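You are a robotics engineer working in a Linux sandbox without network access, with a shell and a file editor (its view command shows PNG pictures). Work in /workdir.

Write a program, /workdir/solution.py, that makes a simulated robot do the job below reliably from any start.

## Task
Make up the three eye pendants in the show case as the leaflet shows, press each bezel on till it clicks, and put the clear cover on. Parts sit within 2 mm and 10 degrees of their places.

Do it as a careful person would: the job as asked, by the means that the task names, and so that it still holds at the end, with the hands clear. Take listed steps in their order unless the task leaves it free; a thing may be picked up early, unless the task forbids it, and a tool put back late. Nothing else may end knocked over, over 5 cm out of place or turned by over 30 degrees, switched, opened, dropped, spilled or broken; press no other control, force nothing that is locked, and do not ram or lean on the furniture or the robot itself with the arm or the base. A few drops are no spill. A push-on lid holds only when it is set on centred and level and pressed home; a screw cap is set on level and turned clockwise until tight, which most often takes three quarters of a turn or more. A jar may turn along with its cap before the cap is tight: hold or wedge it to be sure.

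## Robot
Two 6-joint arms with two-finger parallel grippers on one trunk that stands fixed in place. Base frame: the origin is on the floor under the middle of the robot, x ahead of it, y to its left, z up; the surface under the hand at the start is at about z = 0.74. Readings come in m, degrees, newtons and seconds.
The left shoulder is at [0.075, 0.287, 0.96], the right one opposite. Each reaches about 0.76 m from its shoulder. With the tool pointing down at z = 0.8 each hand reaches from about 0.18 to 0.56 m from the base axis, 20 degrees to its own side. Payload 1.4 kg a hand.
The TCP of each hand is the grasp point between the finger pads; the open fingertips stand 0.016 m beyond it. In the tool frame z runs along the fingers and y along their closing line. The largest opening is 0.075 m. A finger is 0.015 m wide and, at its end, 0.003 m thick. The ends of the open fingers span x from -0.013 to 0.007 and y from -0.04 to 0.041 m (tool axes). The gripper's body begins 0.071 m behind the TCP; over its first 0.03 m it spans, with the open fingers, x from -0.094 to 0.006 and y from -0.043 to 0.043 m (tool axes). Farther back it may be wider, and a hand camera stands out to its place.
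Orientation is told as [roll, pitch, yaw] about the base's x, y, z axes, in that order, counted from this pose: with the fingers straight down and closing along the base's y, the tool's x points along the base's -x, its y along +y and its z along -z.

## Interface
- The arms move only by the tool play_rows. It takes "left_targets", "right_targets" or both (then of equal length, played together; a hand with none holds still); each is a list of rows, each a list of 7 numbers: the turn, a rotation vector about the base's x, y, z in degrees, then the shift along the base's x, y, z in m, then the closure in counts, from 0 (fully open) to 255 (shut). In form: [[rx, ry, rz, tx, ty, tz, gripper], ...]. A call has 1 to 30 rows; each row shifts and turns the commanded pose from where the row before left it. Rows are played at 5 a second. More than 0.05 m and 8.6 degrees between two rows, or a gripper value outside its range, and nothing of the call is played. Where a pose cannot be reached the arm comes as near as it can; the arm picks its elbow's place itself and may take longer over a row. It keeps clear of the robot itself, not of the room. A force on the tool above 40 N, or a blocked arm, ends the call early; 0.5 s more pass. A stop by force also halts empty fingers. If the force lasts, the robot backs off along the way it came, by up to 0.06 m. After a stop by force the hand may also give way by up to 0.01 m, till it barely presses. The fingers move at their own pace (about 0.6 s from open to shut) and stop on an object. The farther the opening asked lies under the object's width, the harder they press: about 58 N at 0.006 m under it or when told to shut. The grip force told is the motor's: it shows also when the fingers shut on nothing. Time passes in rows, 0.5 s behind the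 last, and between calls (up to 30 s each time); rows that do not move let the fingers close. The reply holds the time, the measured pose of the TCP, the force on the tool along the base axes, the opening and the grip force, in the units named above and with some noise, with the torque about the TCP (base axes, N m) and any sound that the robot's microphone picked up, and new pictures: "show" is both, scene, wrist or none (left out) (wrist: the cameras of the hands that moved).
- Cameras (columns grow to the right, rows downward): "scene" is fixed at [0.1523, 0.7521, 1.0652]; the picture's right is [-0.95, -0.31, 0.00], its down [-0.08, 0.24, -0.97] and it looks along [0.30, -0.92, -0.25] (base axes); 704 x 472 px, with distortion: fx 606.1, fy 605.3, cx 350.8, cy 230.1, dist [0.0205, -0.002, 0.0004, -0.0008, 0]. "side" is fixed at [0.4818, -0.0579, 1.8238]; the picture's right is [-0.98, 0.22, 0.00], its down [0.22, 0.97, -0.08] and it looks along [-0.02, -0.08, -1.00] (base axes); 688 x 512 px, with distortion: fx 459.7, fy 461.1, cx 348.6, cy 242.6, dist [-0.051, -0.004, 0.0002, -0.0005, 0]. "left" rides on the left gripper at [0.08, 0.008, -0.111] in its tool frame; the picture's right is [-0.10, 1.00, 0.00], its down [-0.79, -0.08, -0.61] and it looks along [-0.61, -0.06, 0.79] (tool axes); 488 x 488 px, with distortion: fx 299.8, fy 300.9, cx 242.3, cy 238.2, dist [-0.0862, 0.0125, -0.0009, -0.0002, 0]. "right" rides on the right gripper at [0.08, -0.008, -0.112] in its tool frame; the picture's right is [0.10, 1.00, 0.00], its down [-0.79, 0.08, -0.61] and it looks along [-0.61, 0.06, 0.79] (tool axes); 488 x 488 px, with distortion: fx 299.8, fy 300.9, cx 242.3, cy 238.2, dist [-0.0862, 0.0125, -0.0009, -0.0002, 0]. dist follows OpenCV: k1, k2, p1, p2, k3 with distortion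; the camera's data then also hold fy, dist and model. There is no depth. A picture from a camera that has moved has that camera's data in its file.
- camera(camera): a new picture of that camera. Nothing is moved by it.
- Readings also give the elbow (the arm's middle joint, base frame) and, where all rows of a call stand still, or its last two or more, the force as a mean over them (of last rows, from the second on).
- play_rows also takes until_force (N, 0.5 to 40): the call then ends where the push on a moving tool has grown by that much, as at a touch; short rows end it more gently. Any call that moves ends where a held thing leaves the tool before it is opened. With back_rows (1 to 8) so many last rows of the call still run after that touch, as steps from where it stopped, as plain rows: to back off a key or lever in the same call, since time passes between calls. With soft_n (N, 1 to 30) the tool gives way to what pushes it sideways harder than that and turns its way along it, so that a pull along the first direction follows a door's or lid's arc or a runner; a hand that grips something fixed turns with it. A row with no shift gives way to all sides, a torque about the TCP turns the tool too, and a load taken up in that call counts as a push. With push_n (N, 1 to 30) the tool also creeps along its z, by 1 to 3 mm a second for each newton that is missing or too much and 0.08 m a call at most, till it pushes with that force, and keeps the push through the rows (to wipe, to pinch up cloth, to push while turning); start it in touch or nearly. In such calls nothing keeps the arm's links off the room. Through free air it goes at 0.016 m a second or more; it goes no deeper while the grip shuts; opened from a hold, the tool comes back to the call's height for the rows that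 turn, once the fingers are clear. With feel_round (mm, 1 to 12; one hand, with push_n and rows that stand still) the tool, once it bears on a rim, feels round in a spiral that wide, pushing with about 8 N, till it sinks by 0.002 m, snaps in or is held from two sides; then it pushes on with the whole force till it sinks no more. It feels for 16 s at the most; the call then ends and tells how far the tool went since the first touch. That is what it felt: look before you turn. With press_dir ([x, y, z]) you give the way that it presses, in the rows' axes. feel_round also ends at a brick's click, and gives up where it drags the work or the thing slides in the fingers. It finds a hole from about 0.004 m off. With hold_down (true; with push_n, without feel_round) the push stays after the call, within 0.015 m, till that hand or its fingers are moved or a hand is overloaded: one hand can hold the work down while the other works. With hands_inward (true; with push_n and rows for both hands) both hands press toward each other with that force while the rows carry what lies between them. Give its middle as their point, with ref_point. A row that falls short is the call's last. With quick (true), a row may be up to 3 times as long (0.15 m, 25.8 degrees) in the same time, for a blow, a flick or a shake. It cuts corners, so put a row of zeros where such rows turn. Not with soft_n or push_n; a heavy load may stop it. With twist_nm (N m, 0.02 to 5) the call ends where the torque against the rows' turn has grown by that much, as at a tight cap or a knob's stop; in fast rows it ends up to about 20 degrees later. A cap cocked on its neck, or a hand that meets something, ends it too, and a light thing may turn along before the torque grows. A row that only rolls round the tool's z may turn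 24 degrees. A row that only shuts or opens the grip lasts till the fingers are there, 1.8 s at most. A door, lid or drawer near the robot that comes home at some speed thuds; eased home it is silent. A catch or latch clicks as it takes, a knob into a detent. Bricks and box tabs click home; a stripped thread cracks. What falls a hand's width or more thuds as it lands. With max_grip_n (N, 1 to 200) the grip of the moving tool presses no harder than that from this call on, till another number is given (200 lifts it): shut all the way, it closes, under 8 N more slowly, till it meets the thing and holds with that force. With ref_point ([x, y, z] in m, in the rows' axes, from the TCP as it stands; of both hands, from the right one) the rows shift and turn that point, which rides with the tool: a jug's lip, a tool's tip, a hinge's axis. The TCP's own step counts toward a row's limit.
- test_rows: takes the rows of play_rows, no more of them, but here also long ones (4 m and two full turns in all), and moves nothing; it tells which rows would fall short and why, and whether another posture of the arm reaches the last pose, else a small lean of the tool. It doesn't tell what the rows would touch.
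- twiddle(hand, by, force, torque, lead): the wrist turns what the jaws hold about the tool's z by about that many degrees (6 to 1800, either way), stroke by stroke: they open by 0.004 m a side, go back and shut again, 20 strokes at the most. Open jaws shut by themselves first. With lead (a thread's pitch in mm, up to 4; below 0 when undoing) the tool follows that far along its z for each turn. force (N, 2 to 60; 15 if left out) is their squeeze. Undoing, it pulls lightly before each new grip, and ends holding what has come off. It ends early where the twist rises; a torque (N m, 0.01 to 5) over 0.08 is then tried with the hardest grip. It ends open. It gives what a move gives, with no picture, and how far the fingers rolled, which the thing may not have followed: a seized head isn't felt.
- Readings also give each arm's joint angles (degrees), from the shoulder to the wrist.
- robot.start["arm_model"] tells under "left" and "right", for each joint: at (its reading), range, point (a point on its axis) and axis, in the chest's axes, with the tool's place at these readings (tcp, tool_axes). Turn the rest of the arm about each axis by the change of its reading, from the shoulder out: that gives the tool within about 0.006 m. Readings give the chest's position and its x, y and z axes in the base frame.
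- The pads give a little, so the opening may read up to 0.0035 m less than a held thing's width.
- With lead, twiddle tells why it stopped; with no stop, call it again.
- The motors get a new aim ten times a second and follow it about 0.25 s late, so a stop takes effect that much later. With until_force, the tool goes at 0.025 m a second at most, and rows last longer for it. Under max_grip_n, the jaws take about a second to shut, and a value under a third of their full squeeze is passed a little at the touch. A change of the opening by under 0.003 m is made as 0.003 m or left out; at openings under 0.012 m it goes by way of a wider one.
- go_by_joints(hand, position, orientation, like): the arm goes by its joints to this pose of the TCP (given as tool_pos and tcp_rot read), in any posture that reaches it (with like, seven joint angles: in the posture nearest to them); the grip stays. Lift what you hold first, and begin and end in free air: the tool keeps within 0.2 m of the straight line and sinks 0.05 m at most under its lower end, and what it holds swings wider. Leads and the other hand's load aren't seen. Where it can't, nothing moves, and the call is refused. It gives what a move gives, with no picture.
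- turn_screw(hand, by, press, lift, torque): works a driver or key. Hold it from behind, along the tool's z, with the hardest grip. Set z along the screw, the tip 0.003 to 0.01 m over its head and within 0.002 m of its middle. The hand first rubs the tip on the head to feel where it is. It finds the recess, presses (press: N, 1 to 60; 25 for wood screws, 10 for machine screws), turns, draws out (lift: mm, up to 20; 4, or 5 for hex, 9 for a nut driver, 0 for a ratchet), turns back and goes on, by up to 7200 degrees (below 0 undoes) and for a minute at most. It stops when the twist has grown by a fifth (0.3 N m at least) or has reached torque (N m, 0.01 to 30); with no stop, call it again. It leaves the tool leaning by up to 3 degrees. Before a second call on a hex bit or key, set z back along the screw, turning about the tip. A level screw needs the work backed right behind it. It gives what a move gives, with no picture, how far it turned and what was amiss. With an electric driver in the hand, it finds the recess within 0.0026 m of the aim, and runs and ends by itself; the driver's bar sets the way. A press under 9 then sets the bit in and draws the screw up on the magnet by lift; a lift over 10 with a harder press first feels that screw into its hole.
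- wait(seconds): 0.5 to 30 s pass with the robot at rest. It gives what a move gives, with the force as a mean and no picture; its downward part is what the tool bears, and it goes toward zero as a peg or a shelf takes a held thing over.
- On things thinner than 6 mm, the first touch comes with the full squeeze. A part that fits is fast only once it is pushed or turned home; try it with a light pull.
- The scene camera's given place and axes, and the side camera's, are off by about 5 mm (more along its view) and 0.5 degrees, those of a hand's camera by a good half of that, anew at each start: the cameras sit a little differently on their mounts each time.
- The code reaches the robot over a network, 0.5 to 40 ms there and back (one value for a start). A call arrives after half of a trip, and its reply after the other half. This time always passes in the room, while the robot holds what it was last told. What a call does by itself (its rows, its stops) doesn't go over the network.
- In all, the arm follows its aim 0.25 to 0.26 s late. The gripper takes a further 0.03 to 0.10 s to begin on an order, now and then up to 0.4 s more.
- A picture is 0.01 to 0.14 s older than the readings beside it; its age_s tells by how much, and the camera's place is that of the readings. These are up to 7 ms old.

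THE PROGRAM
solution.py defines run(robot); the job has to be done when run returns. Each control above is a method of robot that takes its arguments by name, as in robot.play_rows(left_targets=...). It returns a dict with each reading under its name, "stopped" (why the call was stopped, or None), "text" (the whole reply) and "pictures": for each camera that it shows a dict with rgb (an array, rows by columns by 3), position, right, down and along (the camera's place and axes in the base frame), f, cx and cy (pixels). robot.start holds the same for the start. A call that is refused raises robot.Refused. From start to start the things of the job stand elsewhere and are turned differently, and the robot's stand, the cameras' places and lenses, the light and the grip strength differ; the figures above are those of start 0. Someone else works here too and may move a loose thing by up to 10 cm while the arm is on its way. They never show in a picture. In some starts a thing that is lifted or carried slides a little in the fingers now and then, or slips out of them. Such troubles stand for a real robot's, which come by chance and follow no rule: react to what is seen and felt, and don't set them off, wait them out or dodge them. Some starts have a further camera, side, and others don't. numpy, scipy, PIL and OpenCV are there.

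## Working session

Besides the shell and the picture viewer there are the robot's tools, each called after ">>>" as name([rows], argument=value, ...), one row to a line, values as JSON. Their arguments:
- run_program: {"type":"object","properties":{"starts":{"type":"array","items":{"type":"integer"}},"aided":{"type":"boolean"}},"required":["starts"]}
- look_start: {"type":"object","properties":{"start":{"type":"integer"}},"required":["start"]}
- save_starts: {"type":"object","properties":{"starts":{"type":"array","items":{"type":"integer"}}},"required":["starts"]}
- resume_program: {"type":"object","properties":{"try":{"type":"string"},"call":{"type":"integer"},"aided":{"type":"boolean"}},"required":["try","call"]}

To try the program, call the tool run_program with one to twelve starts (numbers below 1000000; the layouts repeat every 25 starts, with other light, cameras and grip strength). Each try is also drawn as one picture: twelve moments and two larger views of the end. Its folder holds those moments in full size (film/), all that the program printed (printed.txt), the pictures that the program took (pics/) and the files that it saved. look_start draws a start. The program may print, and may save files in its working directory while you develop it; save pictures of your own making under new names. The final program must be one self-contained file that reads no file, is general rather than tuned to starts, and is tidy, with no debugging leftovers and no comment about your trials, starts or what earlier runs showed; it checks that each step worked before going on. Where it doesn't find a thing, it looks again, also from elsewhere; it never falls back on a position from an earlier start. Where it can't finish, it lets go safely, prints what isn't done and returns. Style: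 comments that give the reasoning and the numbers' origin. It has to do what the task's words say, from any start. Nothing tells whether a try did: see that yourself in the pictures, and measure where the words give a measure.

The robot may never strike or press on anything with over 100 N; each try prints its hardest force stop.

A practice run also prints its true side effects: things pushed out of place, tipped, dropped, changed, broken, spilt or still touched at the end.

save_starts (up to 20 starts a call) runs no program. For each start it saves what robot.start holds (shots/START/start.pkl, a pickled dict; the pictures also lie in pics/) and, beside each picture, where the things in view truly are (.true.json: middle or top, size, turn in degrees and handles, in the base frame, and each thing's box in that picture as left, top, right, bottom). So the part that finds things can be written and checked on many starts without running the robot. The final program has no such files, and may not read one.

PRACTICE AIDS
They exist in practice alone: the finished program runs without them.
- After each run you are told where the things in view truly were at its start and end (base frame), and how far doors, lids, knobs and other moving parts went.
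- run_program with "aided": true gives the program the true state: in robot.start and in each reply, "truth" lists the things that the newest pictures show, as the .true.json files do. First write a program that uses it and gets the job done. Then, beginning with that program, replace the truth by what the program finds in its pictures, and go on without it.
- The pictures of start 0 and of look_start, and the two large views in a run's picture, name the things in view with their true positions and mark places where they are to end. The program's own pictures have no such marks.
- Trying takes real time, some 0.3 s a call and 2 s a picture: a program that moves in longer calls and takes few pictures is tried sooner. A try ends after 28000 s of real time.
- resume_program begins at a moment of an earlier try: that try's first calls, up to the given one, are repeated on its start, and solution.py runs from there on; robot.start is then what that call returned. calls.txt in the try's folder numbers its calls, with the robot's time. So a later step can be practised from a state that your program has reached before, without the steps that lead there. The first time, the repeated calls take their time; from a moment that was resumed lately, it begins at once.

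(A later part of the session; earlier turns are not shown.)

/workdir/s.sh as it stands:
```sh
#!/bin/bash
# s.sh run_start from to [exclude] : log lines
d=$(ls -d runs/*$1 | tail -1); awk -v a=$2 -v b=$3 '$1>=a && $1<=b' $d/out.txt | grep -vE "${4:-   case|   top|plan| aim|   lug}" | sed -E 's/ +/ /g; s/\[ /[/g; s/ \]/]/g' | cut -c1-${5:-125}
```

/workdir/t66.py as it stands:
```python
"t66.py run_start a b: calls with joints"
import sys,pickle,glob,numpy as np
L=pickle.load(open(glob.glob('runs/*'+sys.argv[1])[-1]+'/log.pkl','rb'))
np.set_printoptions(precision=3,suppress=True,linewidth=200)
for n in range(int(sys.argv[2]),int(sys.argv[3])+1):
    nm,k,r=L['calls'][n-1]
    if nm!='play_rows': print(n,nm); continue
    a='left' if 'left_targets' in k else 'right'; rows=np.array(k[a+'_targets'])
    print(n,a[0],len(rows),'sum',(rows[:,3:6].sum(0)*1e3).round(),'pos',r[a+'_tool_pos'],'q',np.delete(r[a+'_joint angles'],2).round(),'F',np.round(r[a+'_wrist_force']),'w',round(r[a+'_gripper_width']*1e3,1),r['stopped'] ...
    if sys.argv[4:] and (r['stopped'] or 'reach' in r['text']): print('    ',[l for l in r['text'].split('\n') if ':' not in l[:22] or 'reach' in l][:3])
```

```bash
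cd /workdir && ls; ls runs | tail -20; wc -l src/*.py
```

```text
an1.py
an2.py
an3.py
an4.py
an5.py
an7.py
build.py
casebundle.py
casefit.py
casetool.py
data.py
dev.py
dev_log.py
e1.py
e10.py
e11.py
e12.py
e13.py
e14.py
e15.py
e2.py
e3.py
e4.py
e5.py
e6.py
e7.py
e8.py
e9.py
ed.py
explib.py
kin.py
lay.py
lay2.py
mock.py
o.sh
pics
pm.py
pv.py
reach.py
res.py
resume.py
runs
s.sh
sheet.py
shots
snap.py
solution.py
src
start0
t1.py
t10.py
t11.py
t12.py
t13.py
t14.py
t15.py
t16.py
t17.py
t18.py
t19.py
t2.py
t20.py
t21.py
t22.py
t23.py
t24.py
t25.py
t26.py
t27.py
t28.py
t29.py
t3.py
t30.py
t31.py
t32.py
t33.py
t34.py
t35.py
t36.py
t37.py
t38.py
t39.py
t4.py
t40.py
t41.py
t42.py
t43.py
t44.py
t45.py
t46.py
t47.py
t48.py
t49.py
t5.py
t50.py
t51.py
t52.py
t53.py
t54.py
t55.py
t56.py
t57.py
t58.py
t59.py
t6.py
t60.py
t61.py
t62.py
t63.py
t64.py
t65.py
t66.py
t67.py
t68.py
t69.py
t7.py
t70.py
t71.py
t72.py
t73.py
t74.py
t75.py
t76.py
t77.py
t78.py
t79.py
t8.py
t80.py
t81.py
t82.py
t83.py
t84.py
t85.py
t86.py
t87.py
t88.py
t89.py
t9.py
tmp
tr.py
vis.py
why.py
036_start139
036_start141
036_start142
036_start145
036_start147
036_start148
036_start149
036_start150
037_start151
037_start153
037_start154
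037_start155
037_start156
037_start157
037_start158
037_start159
037_start160
037_start161
037_start173
037_start189
   132 src/a_base.py
   196 src/b_arm.py
   313 src/c_view.py
    94 src/d_case.py
   429 src/e_parts.py
   257 src/f_plan.py
   679 src/g_job.py
  2100 total
```

```bash
cd /workdir && cp -r src tmp/src_037; ./s.sh 037_start157 380 445; python t66.py 037_start157 388 402
```

```text
382 rests [-0.05 -0.04 0.54] [-4.2 -1.4 2.2] right 30.0 25.0
387 press 16 [-3.4 -1.8 19.2]
389 fit_in silver bezel
392 examine silver bezel 0.96 1 [304.91 -210.84 739.02] 0.0
392 move silver bezel right 40.0 20.0 20.0 None 
395 track 0.71 1 [2.49 2.07 -0.66]
397 TROUBLE the right arm was stopped: stopped in row 4 (right hand): the force on the tool passed its limit at 40 N (the rea
399 fit_in silver bezel
402 examine silver bezel 0.85 1 [305.28 -210.05 738.05] -0.0
402 move silver bezel right 320.0 20.0 20.0 None 
405 track 0.78 1 [0.19 -1.42 1.73]
409 track 0.74 1 [-0.62 -1. -0.3]
412 track 0.49 1 [3.51 -1.97 -2.42]
412 TROUBLE the silver bezel is not where it was
414 fit_in silver bezel
417 examine silver bezel 0.82 1 [305.26 -210.89 737.75] 0.0
417 move silver bezel right 90.0 20.0 20.0 None 
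420 track 0.75 1 [-0.95 4.44 -0.07]
424 track 0.68 1 [-1.48 0.59 0.08]
427 track 0.67 1 [0.06 0.05 0.01]
432 track 0.51 1 [0.2 0.53 -2.9]
435 track 0.68 1 [-0.19 -0.06 2.67]
435 straddle [1.38 -11.07 12.24] 12.24 9.78 [-1. -1.4 14.2]
435 TROUBLE a finger has landed on something beside the silver bezel
437 fit_in silver bezel
440 examine silver bezel 0.75 1 [305.55 -209.94 739.64] 0.0
440 move silver bezel right 290.0 20.0 20.0 None 
443 track 0.81 1 [-1.25 -1.66 0.09]
388 r 4 sum [30. 16. 73.] pos [0.5583, -0.0456, 0.7972] q [27. 62. 54. 40. 89. -1.] F [-1. -0.  4.] w 31.0  
389 r 5 sum [ 1. -0. 34.] pos [0.5589, -0.0444, 0.8237] q [27. 60. 50. 45. 89. -1.] F [ 2.  1. -0.] w 31.0  
390 r 1 sum [0. 0. 0.] pos [0.5585, -0.0448, 0.8246] q [27. 60. 50. 45. 89. -1.] F [-2. -2. -1.] w 74.7  
391 r 15 sum [-249. -155.    8.] pos [0.3089, -0.1981, 0.8367] q [ 22.  18. 118.  45.  91.   4.] F [-1. -2. -0.] w 74.7  
392 camera
393 r 1 sum [0. 0. 0.] pos [0.3089, -0.1987, 0.8369] q [ 22.  18. 118.  45.  91.   4.] F [-0.  1. -0.] w 54.8  
394 r 8 sum [-14. -13. -43.] pos [0.2927, -0.2139, 0.7913] q [ 19.   7. 146.  11.  84. -17.] F [ 0.  0. -2.] w 54.8  
395 camera
396 r 6 sum [ 15.   7. -24.] pos [0.3092, -0.2068, 0.7664] q [ 20.  13. 147.  -1.  84. -17.] F [-0. -1. -0.] w 54.8  
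397 r 4 sum [-15.  -5. -19.] pos [0.3005, -0.2098, 0.7556] q [ 20.  16. 147.  -1.  84. -17.] F [-1. -0.  3.] w 54.8 stopped in row 4 (right hand): the force on the tool passed its limit at 40 N (the readings are from after the stop); the commanded pose is now the measured one 
398 r 4 sum [1. 0. 2.] pos [0.3007, -0.2103, 0.7558] q [ 20.  16. 147.  -1.  84. -17.] F [ 1.  1. -1.] w 54.8  
399 r 5 sum [ 0. -0. 30.] pos [0.3026, -0.209, 0.7882] q [ 20.   8. 146.   7.  84. -17.] F [-2. -2. -0.] w 54.8  
400 r 1 sum [0. 0. 0.] pos [0.3026, -0.2092, 0.7882] q [ 20.   8. 146.   8.  84. -17.] F [-0.  0.  0.] w 74.8  
401 r 10 sum [12. 15. 48.] pos [0.3124, -0.1956, 0.8341] q [ 22.  20. 116.  46.  91.   4.] F [0. 0. 0.] w 74.8  
402 camera
```

```bash
cd /workdir && cat src/a_base.py src/b_arm.py
```

```text
"""Make up three eye pendants in the show case and put its cover on."""
import functools

import cv2
import numpy as np
from scipy import ndimage
from scipy.spatial.transform import Rotation

MM, DEG = 0.001, np.pi / 180
TABLE = 0.74
X, Y, Z = np.eye(3)


class Trouble(Exception):
    """A step did not come off; the message says what was seen or felt."""


class Lost(Trouble):
    """A thing was looked for from all round, in vain."""


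# ---------------------------------------------------------------- geometry

def turn(axis, angle):
    """Rotation matrix about a unit axis; a stack of them for an array of angles."""
    cross = np.cross(np.eye(3), axis)
    angle = np.asarray(angle, float)[..., None, None]
    return np.eye(3) + np.sin(angle) * cross + (1 - np.cos(angle)) * (cross @ cross)


def frame(axes=np.eye(3), origin=(0, 0, 0)):
    """A 4 x 4 pose, or a stack of poses."""
    axes, origin = np.asarray(axes), np.asarray(origin)
    pose = np.zeros(np.broadcast_shapes(axes.shape[:-2], origin.shape[:-1]) + (4, 4))
    pose[..., :3, :3], pose[..., :3, 3], pose[..., 3, 3] = axes, origin, 1
    return pose


def small(twist):
    """The pose that turns by twist[:3] and shifts by twist[3:]."""
    return frame(cv2.Rodrigues(np.array(twist[:3], float))[0], twist[3:])


def twist_of(pose):
    return np.r_[Rotation.from_matrix(pose[:3, :3]).as_rotvec(), pose[:3, 3]]


def carry(pose, points):
    return np.asarray(points) @ pose[:3, :3].T + pose[:3, 3]


def wrap(angle, period=2 * np.pi):
    return (angle + period / 2) % period - period / 2


def heading(vector):
    return np.arctan2(vector[..., 1], vector[..., 0])


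def level(angle):
    """The level unit vector with this heading."""
    return np.stack([np.cos(angle), np.sin(angle), np.zeros_like(angle)], -1)


def hand_axes(yaw, lean):
    """Tool axes with a level closing line and the fingers leaning out along the heading yaw."""
    return turn(Z, yaw) @ turn(Y, np.pi - np.asarray(lean))


inv, norm = np.linalg.inv, np.linalg.norm

# ---------------------------------------------------------------- the arm's links

# Link lengths and ranges are those of robot.start["arm_model"].
SHOULDER = np.array([0.06, 0.3, 0.9598])
JOINT_AXES = [Z, Y, Y, Y, X, Z]
LINKS = np.array([[0.02, 0, 0], [0, 0, 0.264], [-0.0602, 0, 0.245], [0, 0, 0.074],
                  [0, 0, 0], [0.044, 0, 0.1662]])
# The ranges are cut short by the few degrees that friction and a press add to a motor's aim. The elbow
# stays bent by 22 degrees: that costs 10 mm of reach, and a straighter one reads friction as a large force.
LOWEST = np.array([-100, -30, 36, -78, -75, -110]) * DEG
HIGHEST = np.array([100, 110, 165, 82, 75, 110]) * DEG


def link_frames(side, q):
    """The frame behind each of the six joints, and the tool's."""
    axes, origin, frames = np.eye(3), SHOULDER * [1, side, 1], []
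    for axis, angle, link in zip(JOINT_AXES, q, LINKS):
        axes = axes @ turn(axis, angle)
        frames.append(frame(axes, origin))
        origin = origin + axes @ link
    return frames + [frame(axes, origin)]


def tool_pose(side, q):
    return link_frames(side, q)[-1]


def jacobian(side, q, point=(0, 0, 0)):
    """Turn and shift of a point of the tool for a unit turn of each joint (base axes)."""
    *frames, tool = link_frames(side, q)
    axes = np.array([f[:3, :3] @ axis for f, axis in zip(frames, JOINT_AXES)])
    levers = carry(tool, point) - np.array([f[:3, 3] for f in frames])
    return np.vstack([axes.T, np.cross(axes, levers).T])


def solve_joints(side, pose):
    """Joint angles for a tool pose or a stack of them.

    A pose too far away gives the nearest one, with the elbow just outside its range.
    """
    axes = pose[..., :3, :3]
    wrist = pose[..., :3, 3] - axes @ LINKS[5] - SHOULDER * [1, side, 1]
    swing = heading(wrist)
    axes = turn(Z, -swing) @ axes
    tilt = -np.arcsin(np.clip(axes[..., 1, 2], -1, 1))
    pitch = np.arctan2(axes[..., 0, 2], axes[..., 2, 2]) % (2 * np.pi)
    roll = heading((turn(X, -tilt) @ turn(Y, -pitch) @ axes)[..., 0])
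    out = norm(wrist[..., :2], axis=-1) - LINKS[0, 0] - LINKS[3, 2] * np.sin(pitch)
    up = wrist[..., 2] - LINKS[3, 2] * np.cos(pitch)
    upper, fore = LINKS[1, 2], norm(LINKS[2])
    cosine = (out**2 + up**2 - upper**2 - fore**2) / (2 * upper * fore)
    bend = np.arccos(np.clip(cosine, -1, np.cos(22 * DEG)))
    lift = np.arctan2(out, up) - np.arctan2(fore * np.sin(bend), upper + fore * np.cos(bend))
    elbow = bend + np.arctan2(-LINKS[2, 0], LINKS[2, 2])
    return np.stack([swing, lift, elbow, pitch - lift - elbow, tilt, roll], -1)


def in_range(q):
    return ((q >= LOWEST) & (q <= HIGHEST)).all(-1)


# ---------------------------------------------------------------- moving an arm

# A joint comes to rest short of its aim by about this much, whichever way it went.
FRICTION = np.array([0.35, 0.9, 0.45, 0.4, 0.42, 0.45]) * DEG
# Torque for a radian between aim and joint, from pressing the fingertips on the table.
STIFFNESS = np.array([80, 76, 80, 19, 15, 12.])
WIDEST = 0.075
# The fingertips' corner on the camera's side (tool frame): their lowest point when they lean out.
TIP = np.array([0.006, 0, 0.016])


def hand_outline(opening):
    """Points on the outside of the fingers, the gripper's body and the camera (tool frame)."""
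    points = []
    for up in np.array([0, 4, 9, 16, 25, 36, 50, 67]) * MM:
        # A finger is a wedge: 10 mm by 3 mm at its end, and wider on the side away from the camera.
        for x in np.linspace(TIP[0], -0.004 - 0.95 * up - 6 * up**2, 3 + int(up / 0.012)):
            for y in (opening / 2, opening / 2 + 0.003 + 0.3 * up):
                points += [(x, y, TIP[2] - up), (x, -y, TIP[2] - up)]
    for x, z in ((0.097, -0.098), (0.111, -0.116), (0.063, -0.124)):
        points += [(x, y, z) for y in (-0.03, -0.01, 0.01, 0.03)]
    return np.array(points)


def span(poses):
    """The least and the greatest y of the wrist, the gripper's body and the camera, each taken as a ball."""
    middles, radii = np.array([-LINKS[5], (-0.044, 0, -0.1), (0.095, 0, -0.112)]), [0.07, 0.066, 0.035]
    across = poses[..., 1, :3] @ middles.T + poses[..., 1, 3:]
    return (across - radii).min(-1), (across + radii).max(-1)


class Arm:
    """One arm, steered joint by joint.

    Friction holds each joint anywhere within a band round its aim. So the aims are kept as joint
    angles, each is set beyond its goal by the friction, and the rows are worked out from them.
    """

    def __init__(self, robot, name):
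        self.robot, self.name = robot, name
        self.side = 1 if name == "left" else -1
        self.closure = 0
        self.read(robot.start)
        self.aim = self.q.copy()
        self.sag = np.zeros(6)      # middle of the friction band, learnt from each move's end
        # The hand's range of y. It ends 3 cm short of the other, parked hand, and on the right at a wall,
        # which is taken to be close by till pictures tell more.
        self.lane = [-0.22, np.inf] if self.side > 0 else [-0.39, 0.22]
        self.snaps = 0              # how many the microphone has heard
        self.true_pose = lambda q: tool_pose(self.side, q)      # the Rig puts a better one here

    def read(self, reply):
        """Take in a reply. Joint angles and tool pose are both rounded; together they are finer."""
        def told(what):
            return np.array(reply[f"{self.name}_{what}"], float)

        mirror = np.where([1, 0, 0, 0, 1, 1], -self.side, 1)
        q = (np.delete(told("joint angles"), 2) - [0, 0, 0, 0, 90, 0]) * DEG * mirror
        axes = Rotation.from_euler("xyz", told("tcp_rot"), degrees=True).as_matrix() @ turn(Y, np.pi)
        own = tool_pose(self.side, q)
        miss = np.r_[twist_of(frame(axes) @ inv(own))[:3], told("tool_pos") - own[:3, 3]]
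        weight = 1 / np.repeat([0.06 * DEG, 0.1 * MM, 0.035 * DEG], [3, 3, 6])
        system = np.vstack([jacobian(self.side, q), np.eye(6)]) * weight[:, None]
        self.q = q + np.linalg.lstsq(system, np.r_[miss, np.zeros(6)] * weight, rcond=None)[0]
        self.opening = float(told("gripper_width"))
        self.force, self.squeeze = told("wrist_force"), float(told("grasp_force"))  #DBG

    def rows_to(self, aim):
        """Rows that take the aim there on a straight line in joint space, within a row's limits."""
        for count in range(1, 200):
            poses = [tool_pose(self.side, q) for q in np.linspace(self.aim, aim, count + 1)]
            rows = np.array([[*twist_of(b @ inv(a))[:3] / DEG, *(b - a)[:3, 3], self.closure]
                             for a, b in zip(poses, poses[1:])])
            if norm(rows[:, :3], axis=1).max() < 8 and norm(rows[:, 3:6], axis=1).max() < 0.04:
                break
        self.aim = np.array(aim)
        return rows.tolist()

    def play(self, aims, **options):
        rows = [row for aim in aims for row in self.rows_to(aim)]
        for first in range(0, len(rows), 30):
            reply = self.robot.play_rows(**{f"{self.name}_targets": rows[first:first + 30]}, **options)
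            self.read(reply)
            self.snaps += any(word in str(reply.get("heard")) for word in ("snap", "click"))
            if reply["stopped"] or "out of reach" in reply["text"]:
                self.aim = self.q.copy()        # the rest of the rows is lost
                raise Trouble(f"the {self.name} arm was stopped: {reply['stopped'] or 'out of reach'}")

    def follow(self, path, learn=0.6):
        """Go through these joint angles, and rest in the middle of the friction band.

        This share of the miss at the end corrects the band's middle; it is 0 where the hand touches something.
        """
        path = np.array([self.q, *path])
        way = np.clip(np.diff(path, axis=0) / (0.3 * DEG), -1, 1)
        aims = path[1:] + self.sag + way * FRICTION
        self.play([*aims, aims[-1], path[-1] + self.sag])
        self.sag += learn * np.clip(path[-1] - self.q, -DEG, DEG) * np.abs(way[-1])

    def raised(self, q, height):
        """The posture with the tool this much higher, or the nearest that the joints allow."""
        return self.shifted(q, height * Z)

    def shifted(self, q, shift):
        pose = frame(origin=shift) @ tool_pose(self.side, q)
        return np.clip(solve_joints(self.side, pose), LOWEST, HIGHEST)

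    def lowest(self, q):
        return carry(self.true_pose(q), hand_outline(self.opening))[:, 2].min()

    def drawn_in(self, q):
        """The posture with the fingertips near enough to swing clear of the leaflets at the back."""
        out = (carry(self.true_pose(q), TIP) - SHOULDER * [1, self.side, 1]) * [1, 1, 0]
        return self.shifted(q, out * min(0, 0.58 / norm(out) - 1))

    def upward(self, q, floor):
        """A path straight up from a posture till all of the hand is above the floor."""
        short = floor - self.lowest(q)
        steps = int(np.ceil(short / 0.02))
        return [self.raised(q, short * (k + 1) / steps) for k in range(steps)]

    def travel(self, goal, floor=TABLE + 0.075):
        """Up, across and down to a posture. The default floor clears the cover's knob by 2 cm."""
        up, down = self.upward(self.q, floor), self.upward(goal, floor)
        corners = [(up or [self.q])[-1], (down or [goal])[-1]]
        if abs(goal[0] - self.q[0]) > 8 * DEG:
            corners[1:1] = map(self.drawn_in, corners)
        across = [q for a, b in zip(corners, corners[1:]) if np.abs(b - a).max() > 1e-6
                  for q in np.linspace(a, b, int(np.abs(b - a).max() / (6 * DEG)) + 2)[1:]]
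        for q in across[:-1]:
            while self.lowest(q) < floor - 0.008:
                q[1] -= 0.5 * DEG
            while span(self.true_pose(q))[0] < self.lane[0] - 0.004:
                q[0] += 0.5 * DEG
        path = [*up, *across, *down[-2::-1]]
        self.follow(path + [goal] if down or not path else path)

    def rise(self, height):
        """Straight up, slowly at first."""
        self.follow([self.raised(self.q, share * height) for share in (0.2, 0.5, 1)])

    def posture(self, bearing, reach, height, lean, swing=0):
        """Joint angles with the tool this far out; a positive bearing or swing is toward the other arm."""
        origin = SHOULDER * [1, self.side, 0] + reach * level(-self.side * bearing) + height * Z
        axes = hand_axes(-self.side * (bearing + swing), lean)
        return np.clip(solve_joints(self.side, frame(axes, origin)), LOWEST, HIGHEST)

    def park(self):
        """Out of the other arm's way: 10 degrees outward, or as far as the lane has room for the hand."""
        room = np.abs(self.lane).max() - SHOULDER[1] - 0.072
        self.travel(self.posture(-min(room / 0.3, 10 * DEG), 0.26, 1, 0))

    def lever(self, q):
        """How far the fingertips sink for a radian of the shoulder joint."""
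        return -jacobian(self.side, q, TIP)[5, 1]

    def sink(self, depth):
        """Lower the hand by the shoulder joint alone: the others stick, and so add no scatter."""
        aim = self.aim.copy()
        aim[1] = self.q[1] + self.sag[1] + FRICTION[1] + depth / self.lever(self.q)
        self.play([*np.linspace(self.aim, aim, 4)[1:], aim])

    def tip_height(self):
        return carry(self.true_pose(self.q), TIP)[2]

    def land(self, depth):
        """Sink by about this much and on till the fingertips rest on something."""
        self.sink(depth + 2 * MM)
        for _ in range(4):
            before = self.tip_height()
            self.sink(5 * MM)
            if before - self.tip_height() < 1.2 * MM:
                return
        raise Trouble("the fingers found nothing to rest on")

    def wind(self, q, force):
        """How far the aims have to lie beyond the joints for this force at the fingertips."""
        return jacobian(self.side, q, TIP)[3:].T @ force / STIFFNESS

    def push(self, force, rows=3):
        """Bear on something with this force; no force relaxes the arm."""
        wind = self.wind(self.q, force)
        aim = self.q + self.sag + wind + np.clip(wind, -FRICTION, FRICTION)
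        self.play([*np.linspace(self.aim, aim, rows + 1)[1:], aim])

    def drag(self, shift, force):
        """Draw along what the fingertips rest on, bearing on it with this force, and leave it."""
        path = [self.shifted(self.q, share * shift) for share in np.linspace(0, 1, 10)]
        self.follow([q + self.wind(q, force) for q in path], learn=0)
        self.rise(0.04)

    def grip(self, opening, force=None):
        self.closure = int(round(np.clip(255 * (1 - opening / WIDEST), 0, 255)))
        self.play([self.aim], **({"max_grip_n": force} if force else {}))
```

```bash
cd /workdir && sed -n 1,340p src/g_job.py
```

```text
# ---------------------------------------------------------------- the job

# The leaflet: with the rings' gaps away from the reader, from left to right.
LEAFLET = {"back": ("gold", "silver", "black"), "eye": ("green", "blue", "orange"),
           "bezel": ("gold", "silver", "black")}
# Height of a held part's underside when it, or the fingers beside it, come to rest over its place.
LANDING = {"back": RING_TOP, "eye": 34.5 * MM, "bezel": 33 * MM, "cover": PAD_TOP}
# How far off a part may land: about half of what its seat's rim still guides in once it is let go.
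LEEWAY = {"back": 1.3 * MM, "eye": 1.0 * MM, "bezel": 1.8 * MM, "cover": 1.5 * MM}
# Postures (bearing, reach, height, lean, swing) from which one hand camera sees its half of the table.
# The last two look sideways along the table's near edge.
SWEEP = [(2, 0.30, 0.97, 0, 0), (2, 0.46, 0.96, 12, 0), (2, 0.54, 0.94, 28, 0), (26, 0.54, 0.94, 28, 0),
         (30, 0.46, 0.96, 12, 0), (34, 0.31, 0.97, -8, 0), (20, 0.28, 0.94, 0, 70), (20, 0.28, 0.94, 0, -100)]
# Places to look at for a thing that is missing; a picture takes in some 0.15 m round each.
LOOKOUTS = np.array([(x, y, TABLE) for x in (0.3, 0.45, 0.6) for y in np.arange(-0.5, 0.5, 0.16)])


def lifted(pose, height):
    return frame(origin=height * Z) @ pose


class Job:
    def __init__(self, robot):
        self.robot = robot
        self.arms = [Arm(robot, name) for name in ("left", "right")]
        self.rig = Rig(robot, self.arms)
        self.parts = [Part(kind, colour, seat) for kind, colours in LEAFLET.items()
                      for colour, seat in zip(colours, SEATS)] + [Part("cover", "gold")]
        self.planner = Planner(self.rig, self.arms, self.parts)
        self.arm = self.arms[0]     # the arm at work; the other is parked
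        self.in_hand = None         # the part in its jaws
        self.held = None            # that part's pose in the tool's frame
        self.trying = None          # (arm, point, yaw, lean) of the grip under way
        self.searches = 0           # each one takes other viewpoints
        self.case_known = False
        self.snaps = 0              # how many had been heard when the last part was picked up
        self.slack = 0.04           # how far the case may still be moved; it has to stay within 5 cm

    # -------- looking

    def use(self, arm):
        if self.arm is not arm:
            self.arm.park()
        self.arm = arm

    def look(self):
        view = View(self.rig, self.arm, self.robot.camera(camera=self.arm.name)["pictures"][self.arm.name])
        dbg(rig=self.rig.state.copy(), contents=list(self.rig.contents))  #DBG
        self.planner.see(view)
        return view

    def look_at(self, point, **options):
        self.arm.travel(view_posture(self.rig, self.arm, point, **options))
        return self.look()

    def nearest_arm(self, point):
        """The arm for a look at this point; the busy one, unless the other is much nearer."""
        return min(self.arms, key=lambda arm: max(0.45, norm((point - SHOULDER * [1, arm.side, 1])[:2]))
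                   - 0.03 * (arm is self.arm))

    def sweep(self):
        """Pictures of the whole table, each time from somewhere else."""
        turn_by, views = (0, 14, 7)[self.searches % 3], []
        self.searches += 1
        for arm in sorted(self.arms, key=lambda arm: arm is not self.arm):
            self.use(arm)
            arm.grip(WIDEST)
            for bearing, reach, height, lean, swing in SWEEP:
                arm.travel(arm.posture((bearing + turn_by) * DEG, reach, height, lean * DEG, swing * DEG))
                views.append(self.look())
        return views

    def find_case(self, views=None):
        for _ in range(3):
            found = spot_case(views or self.sweep())
            if found:
                self.rig.put_case(found[1].pose)
                learn_case(*found)
                self.case_known = True
                return
            views = None
        raise Lost("the show case is nowhere to be seen")

    def see_case(self, point=(0, 0, PAD_TOP), **options):
        """A close view of this point of the case, and the case's pose as that view has it."""
        for retry in range(4):
            if not self.case_known:
                self.find_case()
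            place = carry(self.rig.case, point)
            view = self.look_at(place, **options)
            fit = follow_case(view)
            if fit and norm(carry(self.rig.case, point) - place) < 0.025:
                return view, view.pose @ fit.seen
            if not fit:
                self.case_known = bool(follow_case(self.look_at(place, clearance=0.17)))
                options["clearance"] = 0.1 + 0.02 * retry
        raise Trouble("the show case does not show clearly")

    def survey(self):
        """Learn the arms' errors from their fingertips and from the case, and find the parts."""
        for arm in self.arms:
            arm.park()
        views = self.sweep()
        for arm in self.arms:
            find_fingertips(self.rig, arm, [view for view in views if view.arm is arm])
        self.find_case(views)
        for arm in (self.arm, *(arm for arm in self.arms if arm is not self.arm)):
            self.use(arm)
            # The first look is from high up, as the arm may be centimetres off till then.
            self.see_case(clearance=0.14)
            for swing in (-50 * DEG, 50 * DEG):
                self.see_case(swing=swing, lean=20 * DEG)
            self.see_case()
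        # Where no wall shows, there is room at least as far as the right camera sees the table.
        clear, wall = max(wall_foot(view) for view in views if view.arm.side < 0)
        self.arms[1].lane[0] = (wall if clear > 0.3 else -0.6) + 0.012
        dbg(" wall", clear, wall)  #DBG
        # The first map was drawn with the errors still in it.
        self.planner.bare[:] = False
        for view in views:
            self.planner.see(view)
        self.identify(views)
        return True

    def identify(self, views):
        """Give each part its best sighting. One that falls on a better one of another part counts less."""
        for part in self.parts:
            part.leads = [lead for view in views for lead in own_sightings(view, part)]
        found = [(score, part, pose) for part in self.parts for score, pose in part.leads]
        while found:
            score, part, part.pose = max(found, key=lambda entry: entry[0])
            dbg(" found", part.name, score, part.pose[:3, 3] * 1e3)  #DBG
            found = [(score * (0.6 if apart(pose, part.pose) < 0.025 else 1), other, pose)
                     for score, other, pose in found if other is not part]

    def locate(self, part):
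        """Take a close look at a loose part. If it is not where it was, follow other leads and look round."""
        lookouts, refuted, last = None, [], self.rig.case if part.pose is None else part.pose
        for _ in range(3 * len(LOOKOUTS)):
            if part.pose is not None:
                refuted.append(part.pose)
                if self.look_closely(part):
                    return
                part.leads = [(score, pose) for score, pose in part.leads if apart(pose, refuted[-1]) > 0.025]
                continue
            # A place that a close look did not bear out needs a better sighting to get another.
            score, pose = max(((score - 0.15 * sum(apart(pose, place) < 0.025 for place in refuted), pose)
                               for score, pose in part.leads), key=lambda lead: lead[0], default=(0, None))
            if score > 0.33:
                part.pose, part.perched = pose, False
                continue
            if lookouts is None:
                self.searches += 1
                lookouts = sorted((point for point in LOOKOUTS if point[1] > self.arms[1].lane[0] - 0.05),
                                  key=lambda point: -norm(point - last[:3, 3]))
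            if not lookouts:
                break
            self.use(self.nearest_arm(lookouts[-1]))
            self.arm.grip(WIDEST)
            view = self.look_at(lookouts.pop(), swing=(35, -35, 0)[self.searches % 3] * DEG, clearance=0.12)
            part.leads += own_sightings(view, part)
        raise Lost(f"the {part.name} is nowhere to be seen")

    def look_closely(self, part):
        """True if the part is where it was thought to be. Else its pose is where it showed instead, or None."""
        place, in_case = part.grip_point, over_case(self.rig, part.pose)
        self.use(self.nearest_arm(place))
        self.arm.grip(WIDEST)
        for swing in (0, 45 * DEG, -45 * DEG):
            view = self.look_at(place, swing=swing)
            seen = own_sightings(view, part)
            part.leads += seen
            if any(examine(view, part, pose) for _, pose in seen[:2]):
                self.planner.see(view, part)
                return norm((part.grip_point - place)[:2]) < 0.05
            if part.kind == "bezel" and in_case and follow_case(view):
                part.pose, part.perched = astray(view, part), True
                if part.pose is not None:
                    return True
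        part.pose, part.perched = None, False
        return False

    # -------- handling

    def miss(self, goal, points, q=None):
        """How far these points of the tool are from where they are in the goal pose (base axes)."""
        return carry(self.rig.tool(self.arm, q), points) - carry(goal, points)

    def aim(self, goal, leeway, points=TIP[None], gap=9 * MM):
        """Stop where the shoulder joint alone will bring the tool down on the goal; gives the height left.

        Friction scatters the end of each move by 1 to 2 mm, so it is repeated till it comes out well:
        with the wrist alone where that will do, as each joint that moves adds to the scatter.
        """
        arm = self.arm
        q = self.rig.joints(arm, goal)
        q[1] -= gap / arm.lever(q)
        arm.follow(np.linspace(arm.q, q, 5)[1:])
        how = "first"  #DBG
        for retry in range(7):
            height = self.miss(goal, points)[:, 2].mean()
            down = arm.q + np.eye(6)[1] * height / arm.lever(arm.q)
            off = self.miss(goal, points, down)
            dbg("    aim", retry, off[:, :2].ravel() * 1e3, height * 1e3, how)  #DBG
            if norm(off[:, :2], axis=1).max() < leeway * (1 + 0.1 * retry) or retry == 6:
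                return height
            twist = twist_of(self.rig.tool(arm, down) @ inv(goal))[2]
            effect = jacobian(arm.side, down, points.mean(0))[2:, [1, 3, 4, 5]]
            shoulder, *wrist = np.linalg.lstsq(effect, -np.r_[twist, off.mean(0)], rcond=None)[0]
            if np.abs(wrist).max() < 1.2 * DEG and -4 * MM < height + shoulder * arm.lever(q) - gap < 7 * MM:
                # So small a turn would be lost in the friction, unless the joints take a run at it.
                near = arm.q + np.r_[0, 0, 0, wrist]
                arm.follow([near + share * np.array([0, 0, 0, -1.2, 1, 1]) * DEG for share in (1, 0.5, 0)], learn=0.35)
                how = "wrist"  #DBG
            else:
                arm.follow([arm.raised(q, 0.012), arm.raised(q, 0.006), q], learn=0.35)
                how = "all"  #DBG

    def track(self, part, reach, landed=False):
        """Look again at a part below the hand, or between the fingers that have landed beside it."""
        view, pose = self.look(), part.pose if part.perched else upright(part.pose)
        above = self.arm.tip_height() - part.grip_point[2]
        if landed and abs(above) < 8 * MM:
            pose = along_sight(view, pose, pose[2, 3] + above, part.waist)
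        fit = fit_part(view, part, pose, square(reach, 1.2 * MM), depth=10 * MM)
        dbg("   track", fit.share, fit.lug, (fit.pose - part.pose)[:3, 3] * 1e3, part=part.name, pose=fit.pose, stage="track")  #DBG
        if fit.share < (0.35 if part.perched else 0.5):
            raise Trouble(f"the {part.name} is not where it was")
        part.pose = fit.pose
        return view

    def straddle(self, part, yaw, lean):
        """Bring the open fingers down on either side of the part.

        Only a picture taken down there tells truly where the part is between them.
        """
        arm = self.arm
        arm.grip(part.opening)
        arm.travel(self.rig.joints(arm, lifted(grip_pose(yaw, lean, part.grip_point), 0.04)))
        self.track(part, 0.02)
        for retry in range(4):
            if retry:
                arm.rise(0.018)
            gap = self.aim(grip_pose(yaw, lean, part.grip_point), 2 * MM, gap=14 * MM)
            if part.perched:
                arm.sink(gap + part.deeper)
            else:
                arm.land(gap)
            view = self.track(part, 0.009, not part.perched)
            if not part.perched and arm.tip_height() - part.grip_point[2] > 2.5 * MM:
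                arm.land(7 * MM)        # a shoulder joint that sticks can pass for a touch
                view = self.track(part, 0.009, True)
            above = arm.tip_height() - part.grip_point[2]
            if not part.perched and abs(above) > 4.5 * MM and not retry:
                continue
            if not part.perched and abs(above) <= 4.5 * MM:
                # Fingertips and part stand on the same surface, which tells the part's distance.
                part.pose = along_sight(view, part.pose, part.pose[2, 3] + above, part.waist)
            off = turn(Z, -yaw) @ self.miss(grip_pose(yaw, lean, part.grip_point), TIP)
            dbg("   straddle", off * 1e3, above * 1e3, (arm.tip_height() - TABLE) * 1e3, arm.force)  #DBG
            if above > (7 if part.perched else 4.5) * MM and retry:
                raise Trouble(f"a finger has landed on something beside the {part.name}")
            part.perched |= above < -4.5 * MM
            if (abs(off[0]) < (2.5 if part.kind == "eye" else 3.5) * MM and abs(off[1]) < 4 * MM
                    and -5 * MM - part.deeper < off[2] < (7 if retry else 4) * MM):
                return
        raise Trouble(f"the fingers do not come down round the {part.name}")

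    def holds(self, part):
        """Whether the jaws are shut on this part. A tilted one may be caught short of its full width."""
        short = WIDTH[part.kind] - self.arm.opening
        return self.arm.closure == 255 and -1.5 * MM < short < (5.5 if part.perched else 1.5) * MM

    def pick(self, part, yaw, lean):
        arm, rig = self.arm, self.rig
        self.trying = arm, part.grip_point, yaw, lean
        self.straddle(part, yaw, lean)
        held = inv(rig.tool(arm)) @ part.pose
        if not part.perched:
            rig.touch(arm, TABLE + part.grip_height)
        arm.grip(0, 40 if part.kind == "cover" else 25)
        dbg("   gripped", arm.opening * 1e3, arm.squeeze)  #DBG
        if not self.holds(part):
            if part.perched:        # too narrow: they slipped off its top; too wide: they met what it lies on
                part.deeper = np.clip(part.deeper + np.sign(WIDTH[part.kind] - arm.opening) * 3 * MM, -4 * MM, 8 * MM)
            raise Trouble(f"the jaws shut to {arm.opening / MM:.0f} mm, which is not the {part.name}")
        held[:3, 3] -= carry(held, part.waist * Z)[1] * Y       # the jaws centre it
        self.in_hand, self.held, part.leads = part, held, []
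        self.snaps = sum(arm.snaps for arm in self.arms)
        arm.rise(0.04)
        if not part.perched:
            view, pose = self.look(), rig.tool(arm) @ held
            shifts = np.outer(np.arange(-2, 2.1, 0.5) * MM, pose[:3, :3].T @ level(yaw))
            fit = fit_part(view, part, pose, shifts, half=(8 if part.kind == "cover" else 15) * DEG)
            if part.kind != "cover":
                fit.pose = across_sight(view, pose, fit.pose, part.waist)
            dbg("   in hand", fit.share, fit.lug, twist_of(inv(pose) @ fit.pose) * np.repeat([1 / DEG, 1e3], 3), arm.opening * 1e3, part=part.name, pose=fit.pose, stage="held")  #DBG
            if fit.share < 0.3:
                raise Trouble(f"the {part.name} does not lie level in the jaws")
            if fit.share > 0.5:
                self.held = inv(rig.tool(arm)) @ fit.pose
        if not self.holds(part):
            raise Trouble(f"the {part.name} has slipped")

    def holding_pose(self, yaw, lean, point):
        """The tool pose that has the held part's underside at this point."""
        axes = hand_axes(yaw, lean)
        return frame(axes, point - axes @ self.held[:3, 3])

    def carry_to(self, part, goal):
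        """Travel there with the part in hand, or with empty fingers if it is None."""
        self.arm.travel(self.rig.joints(self.arm, goal), TABLE + 0.075 + (part.grip_height if part else 0))
        if part and not self.holds(part):
            raise Trouble(f"the {part.name} has slipped")

    def let_go(self, part):
        part.pose, self.in_hand = upright(self.rig.tool(self.arm) @ self.held), None
        self.arm.grip(2 * part.radius + 10 * MM)
        try:
            self.arm.rise(0.03)
        except Trouble:     # a part that drops as the jaws open is reported as a stop
            self.arm.rise(0.03)

    def put_down(self, part, yaw, lean, spot):
        self.trying = self.arm, spot, yaw, lean
        goal = self.holding_pose(yaw, lean, spot)
        self.carry_to(part, lifted(goal, 0.03))
        self.arm.land(self.aim(goal, 5 * MM, gap=14 * MM))
        self.let_go(part)
        part.pose[2, 3], part.perched = TABLE, False

    def seat_pose(self, part, yaw, lean, case):
        """The tool pose, of about this yaw, that has the held part over its place in the case."""
        point = carry(case, (*part.home[:2, 3], LANDING[part.kind]))
        if part.kind in ("back", "cover"):
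            facing = heading((self.holding_pose(yaw, lean, point) @ self.held)[:3, 0])
            yaw += wrap(heading(case[:3, 0]) - facing, np.pi if part.kind == "cover" else 2 * np.pi)
        goal = self.holding_pose(yaw, lean, point)
        reached = self.rig.tool(self.arm, np.clip(self.rig.joints(self.arm, goal), LOWEST, HIGHEST))
        if norm((reached - goal)[:3, 3]) > MM:
```

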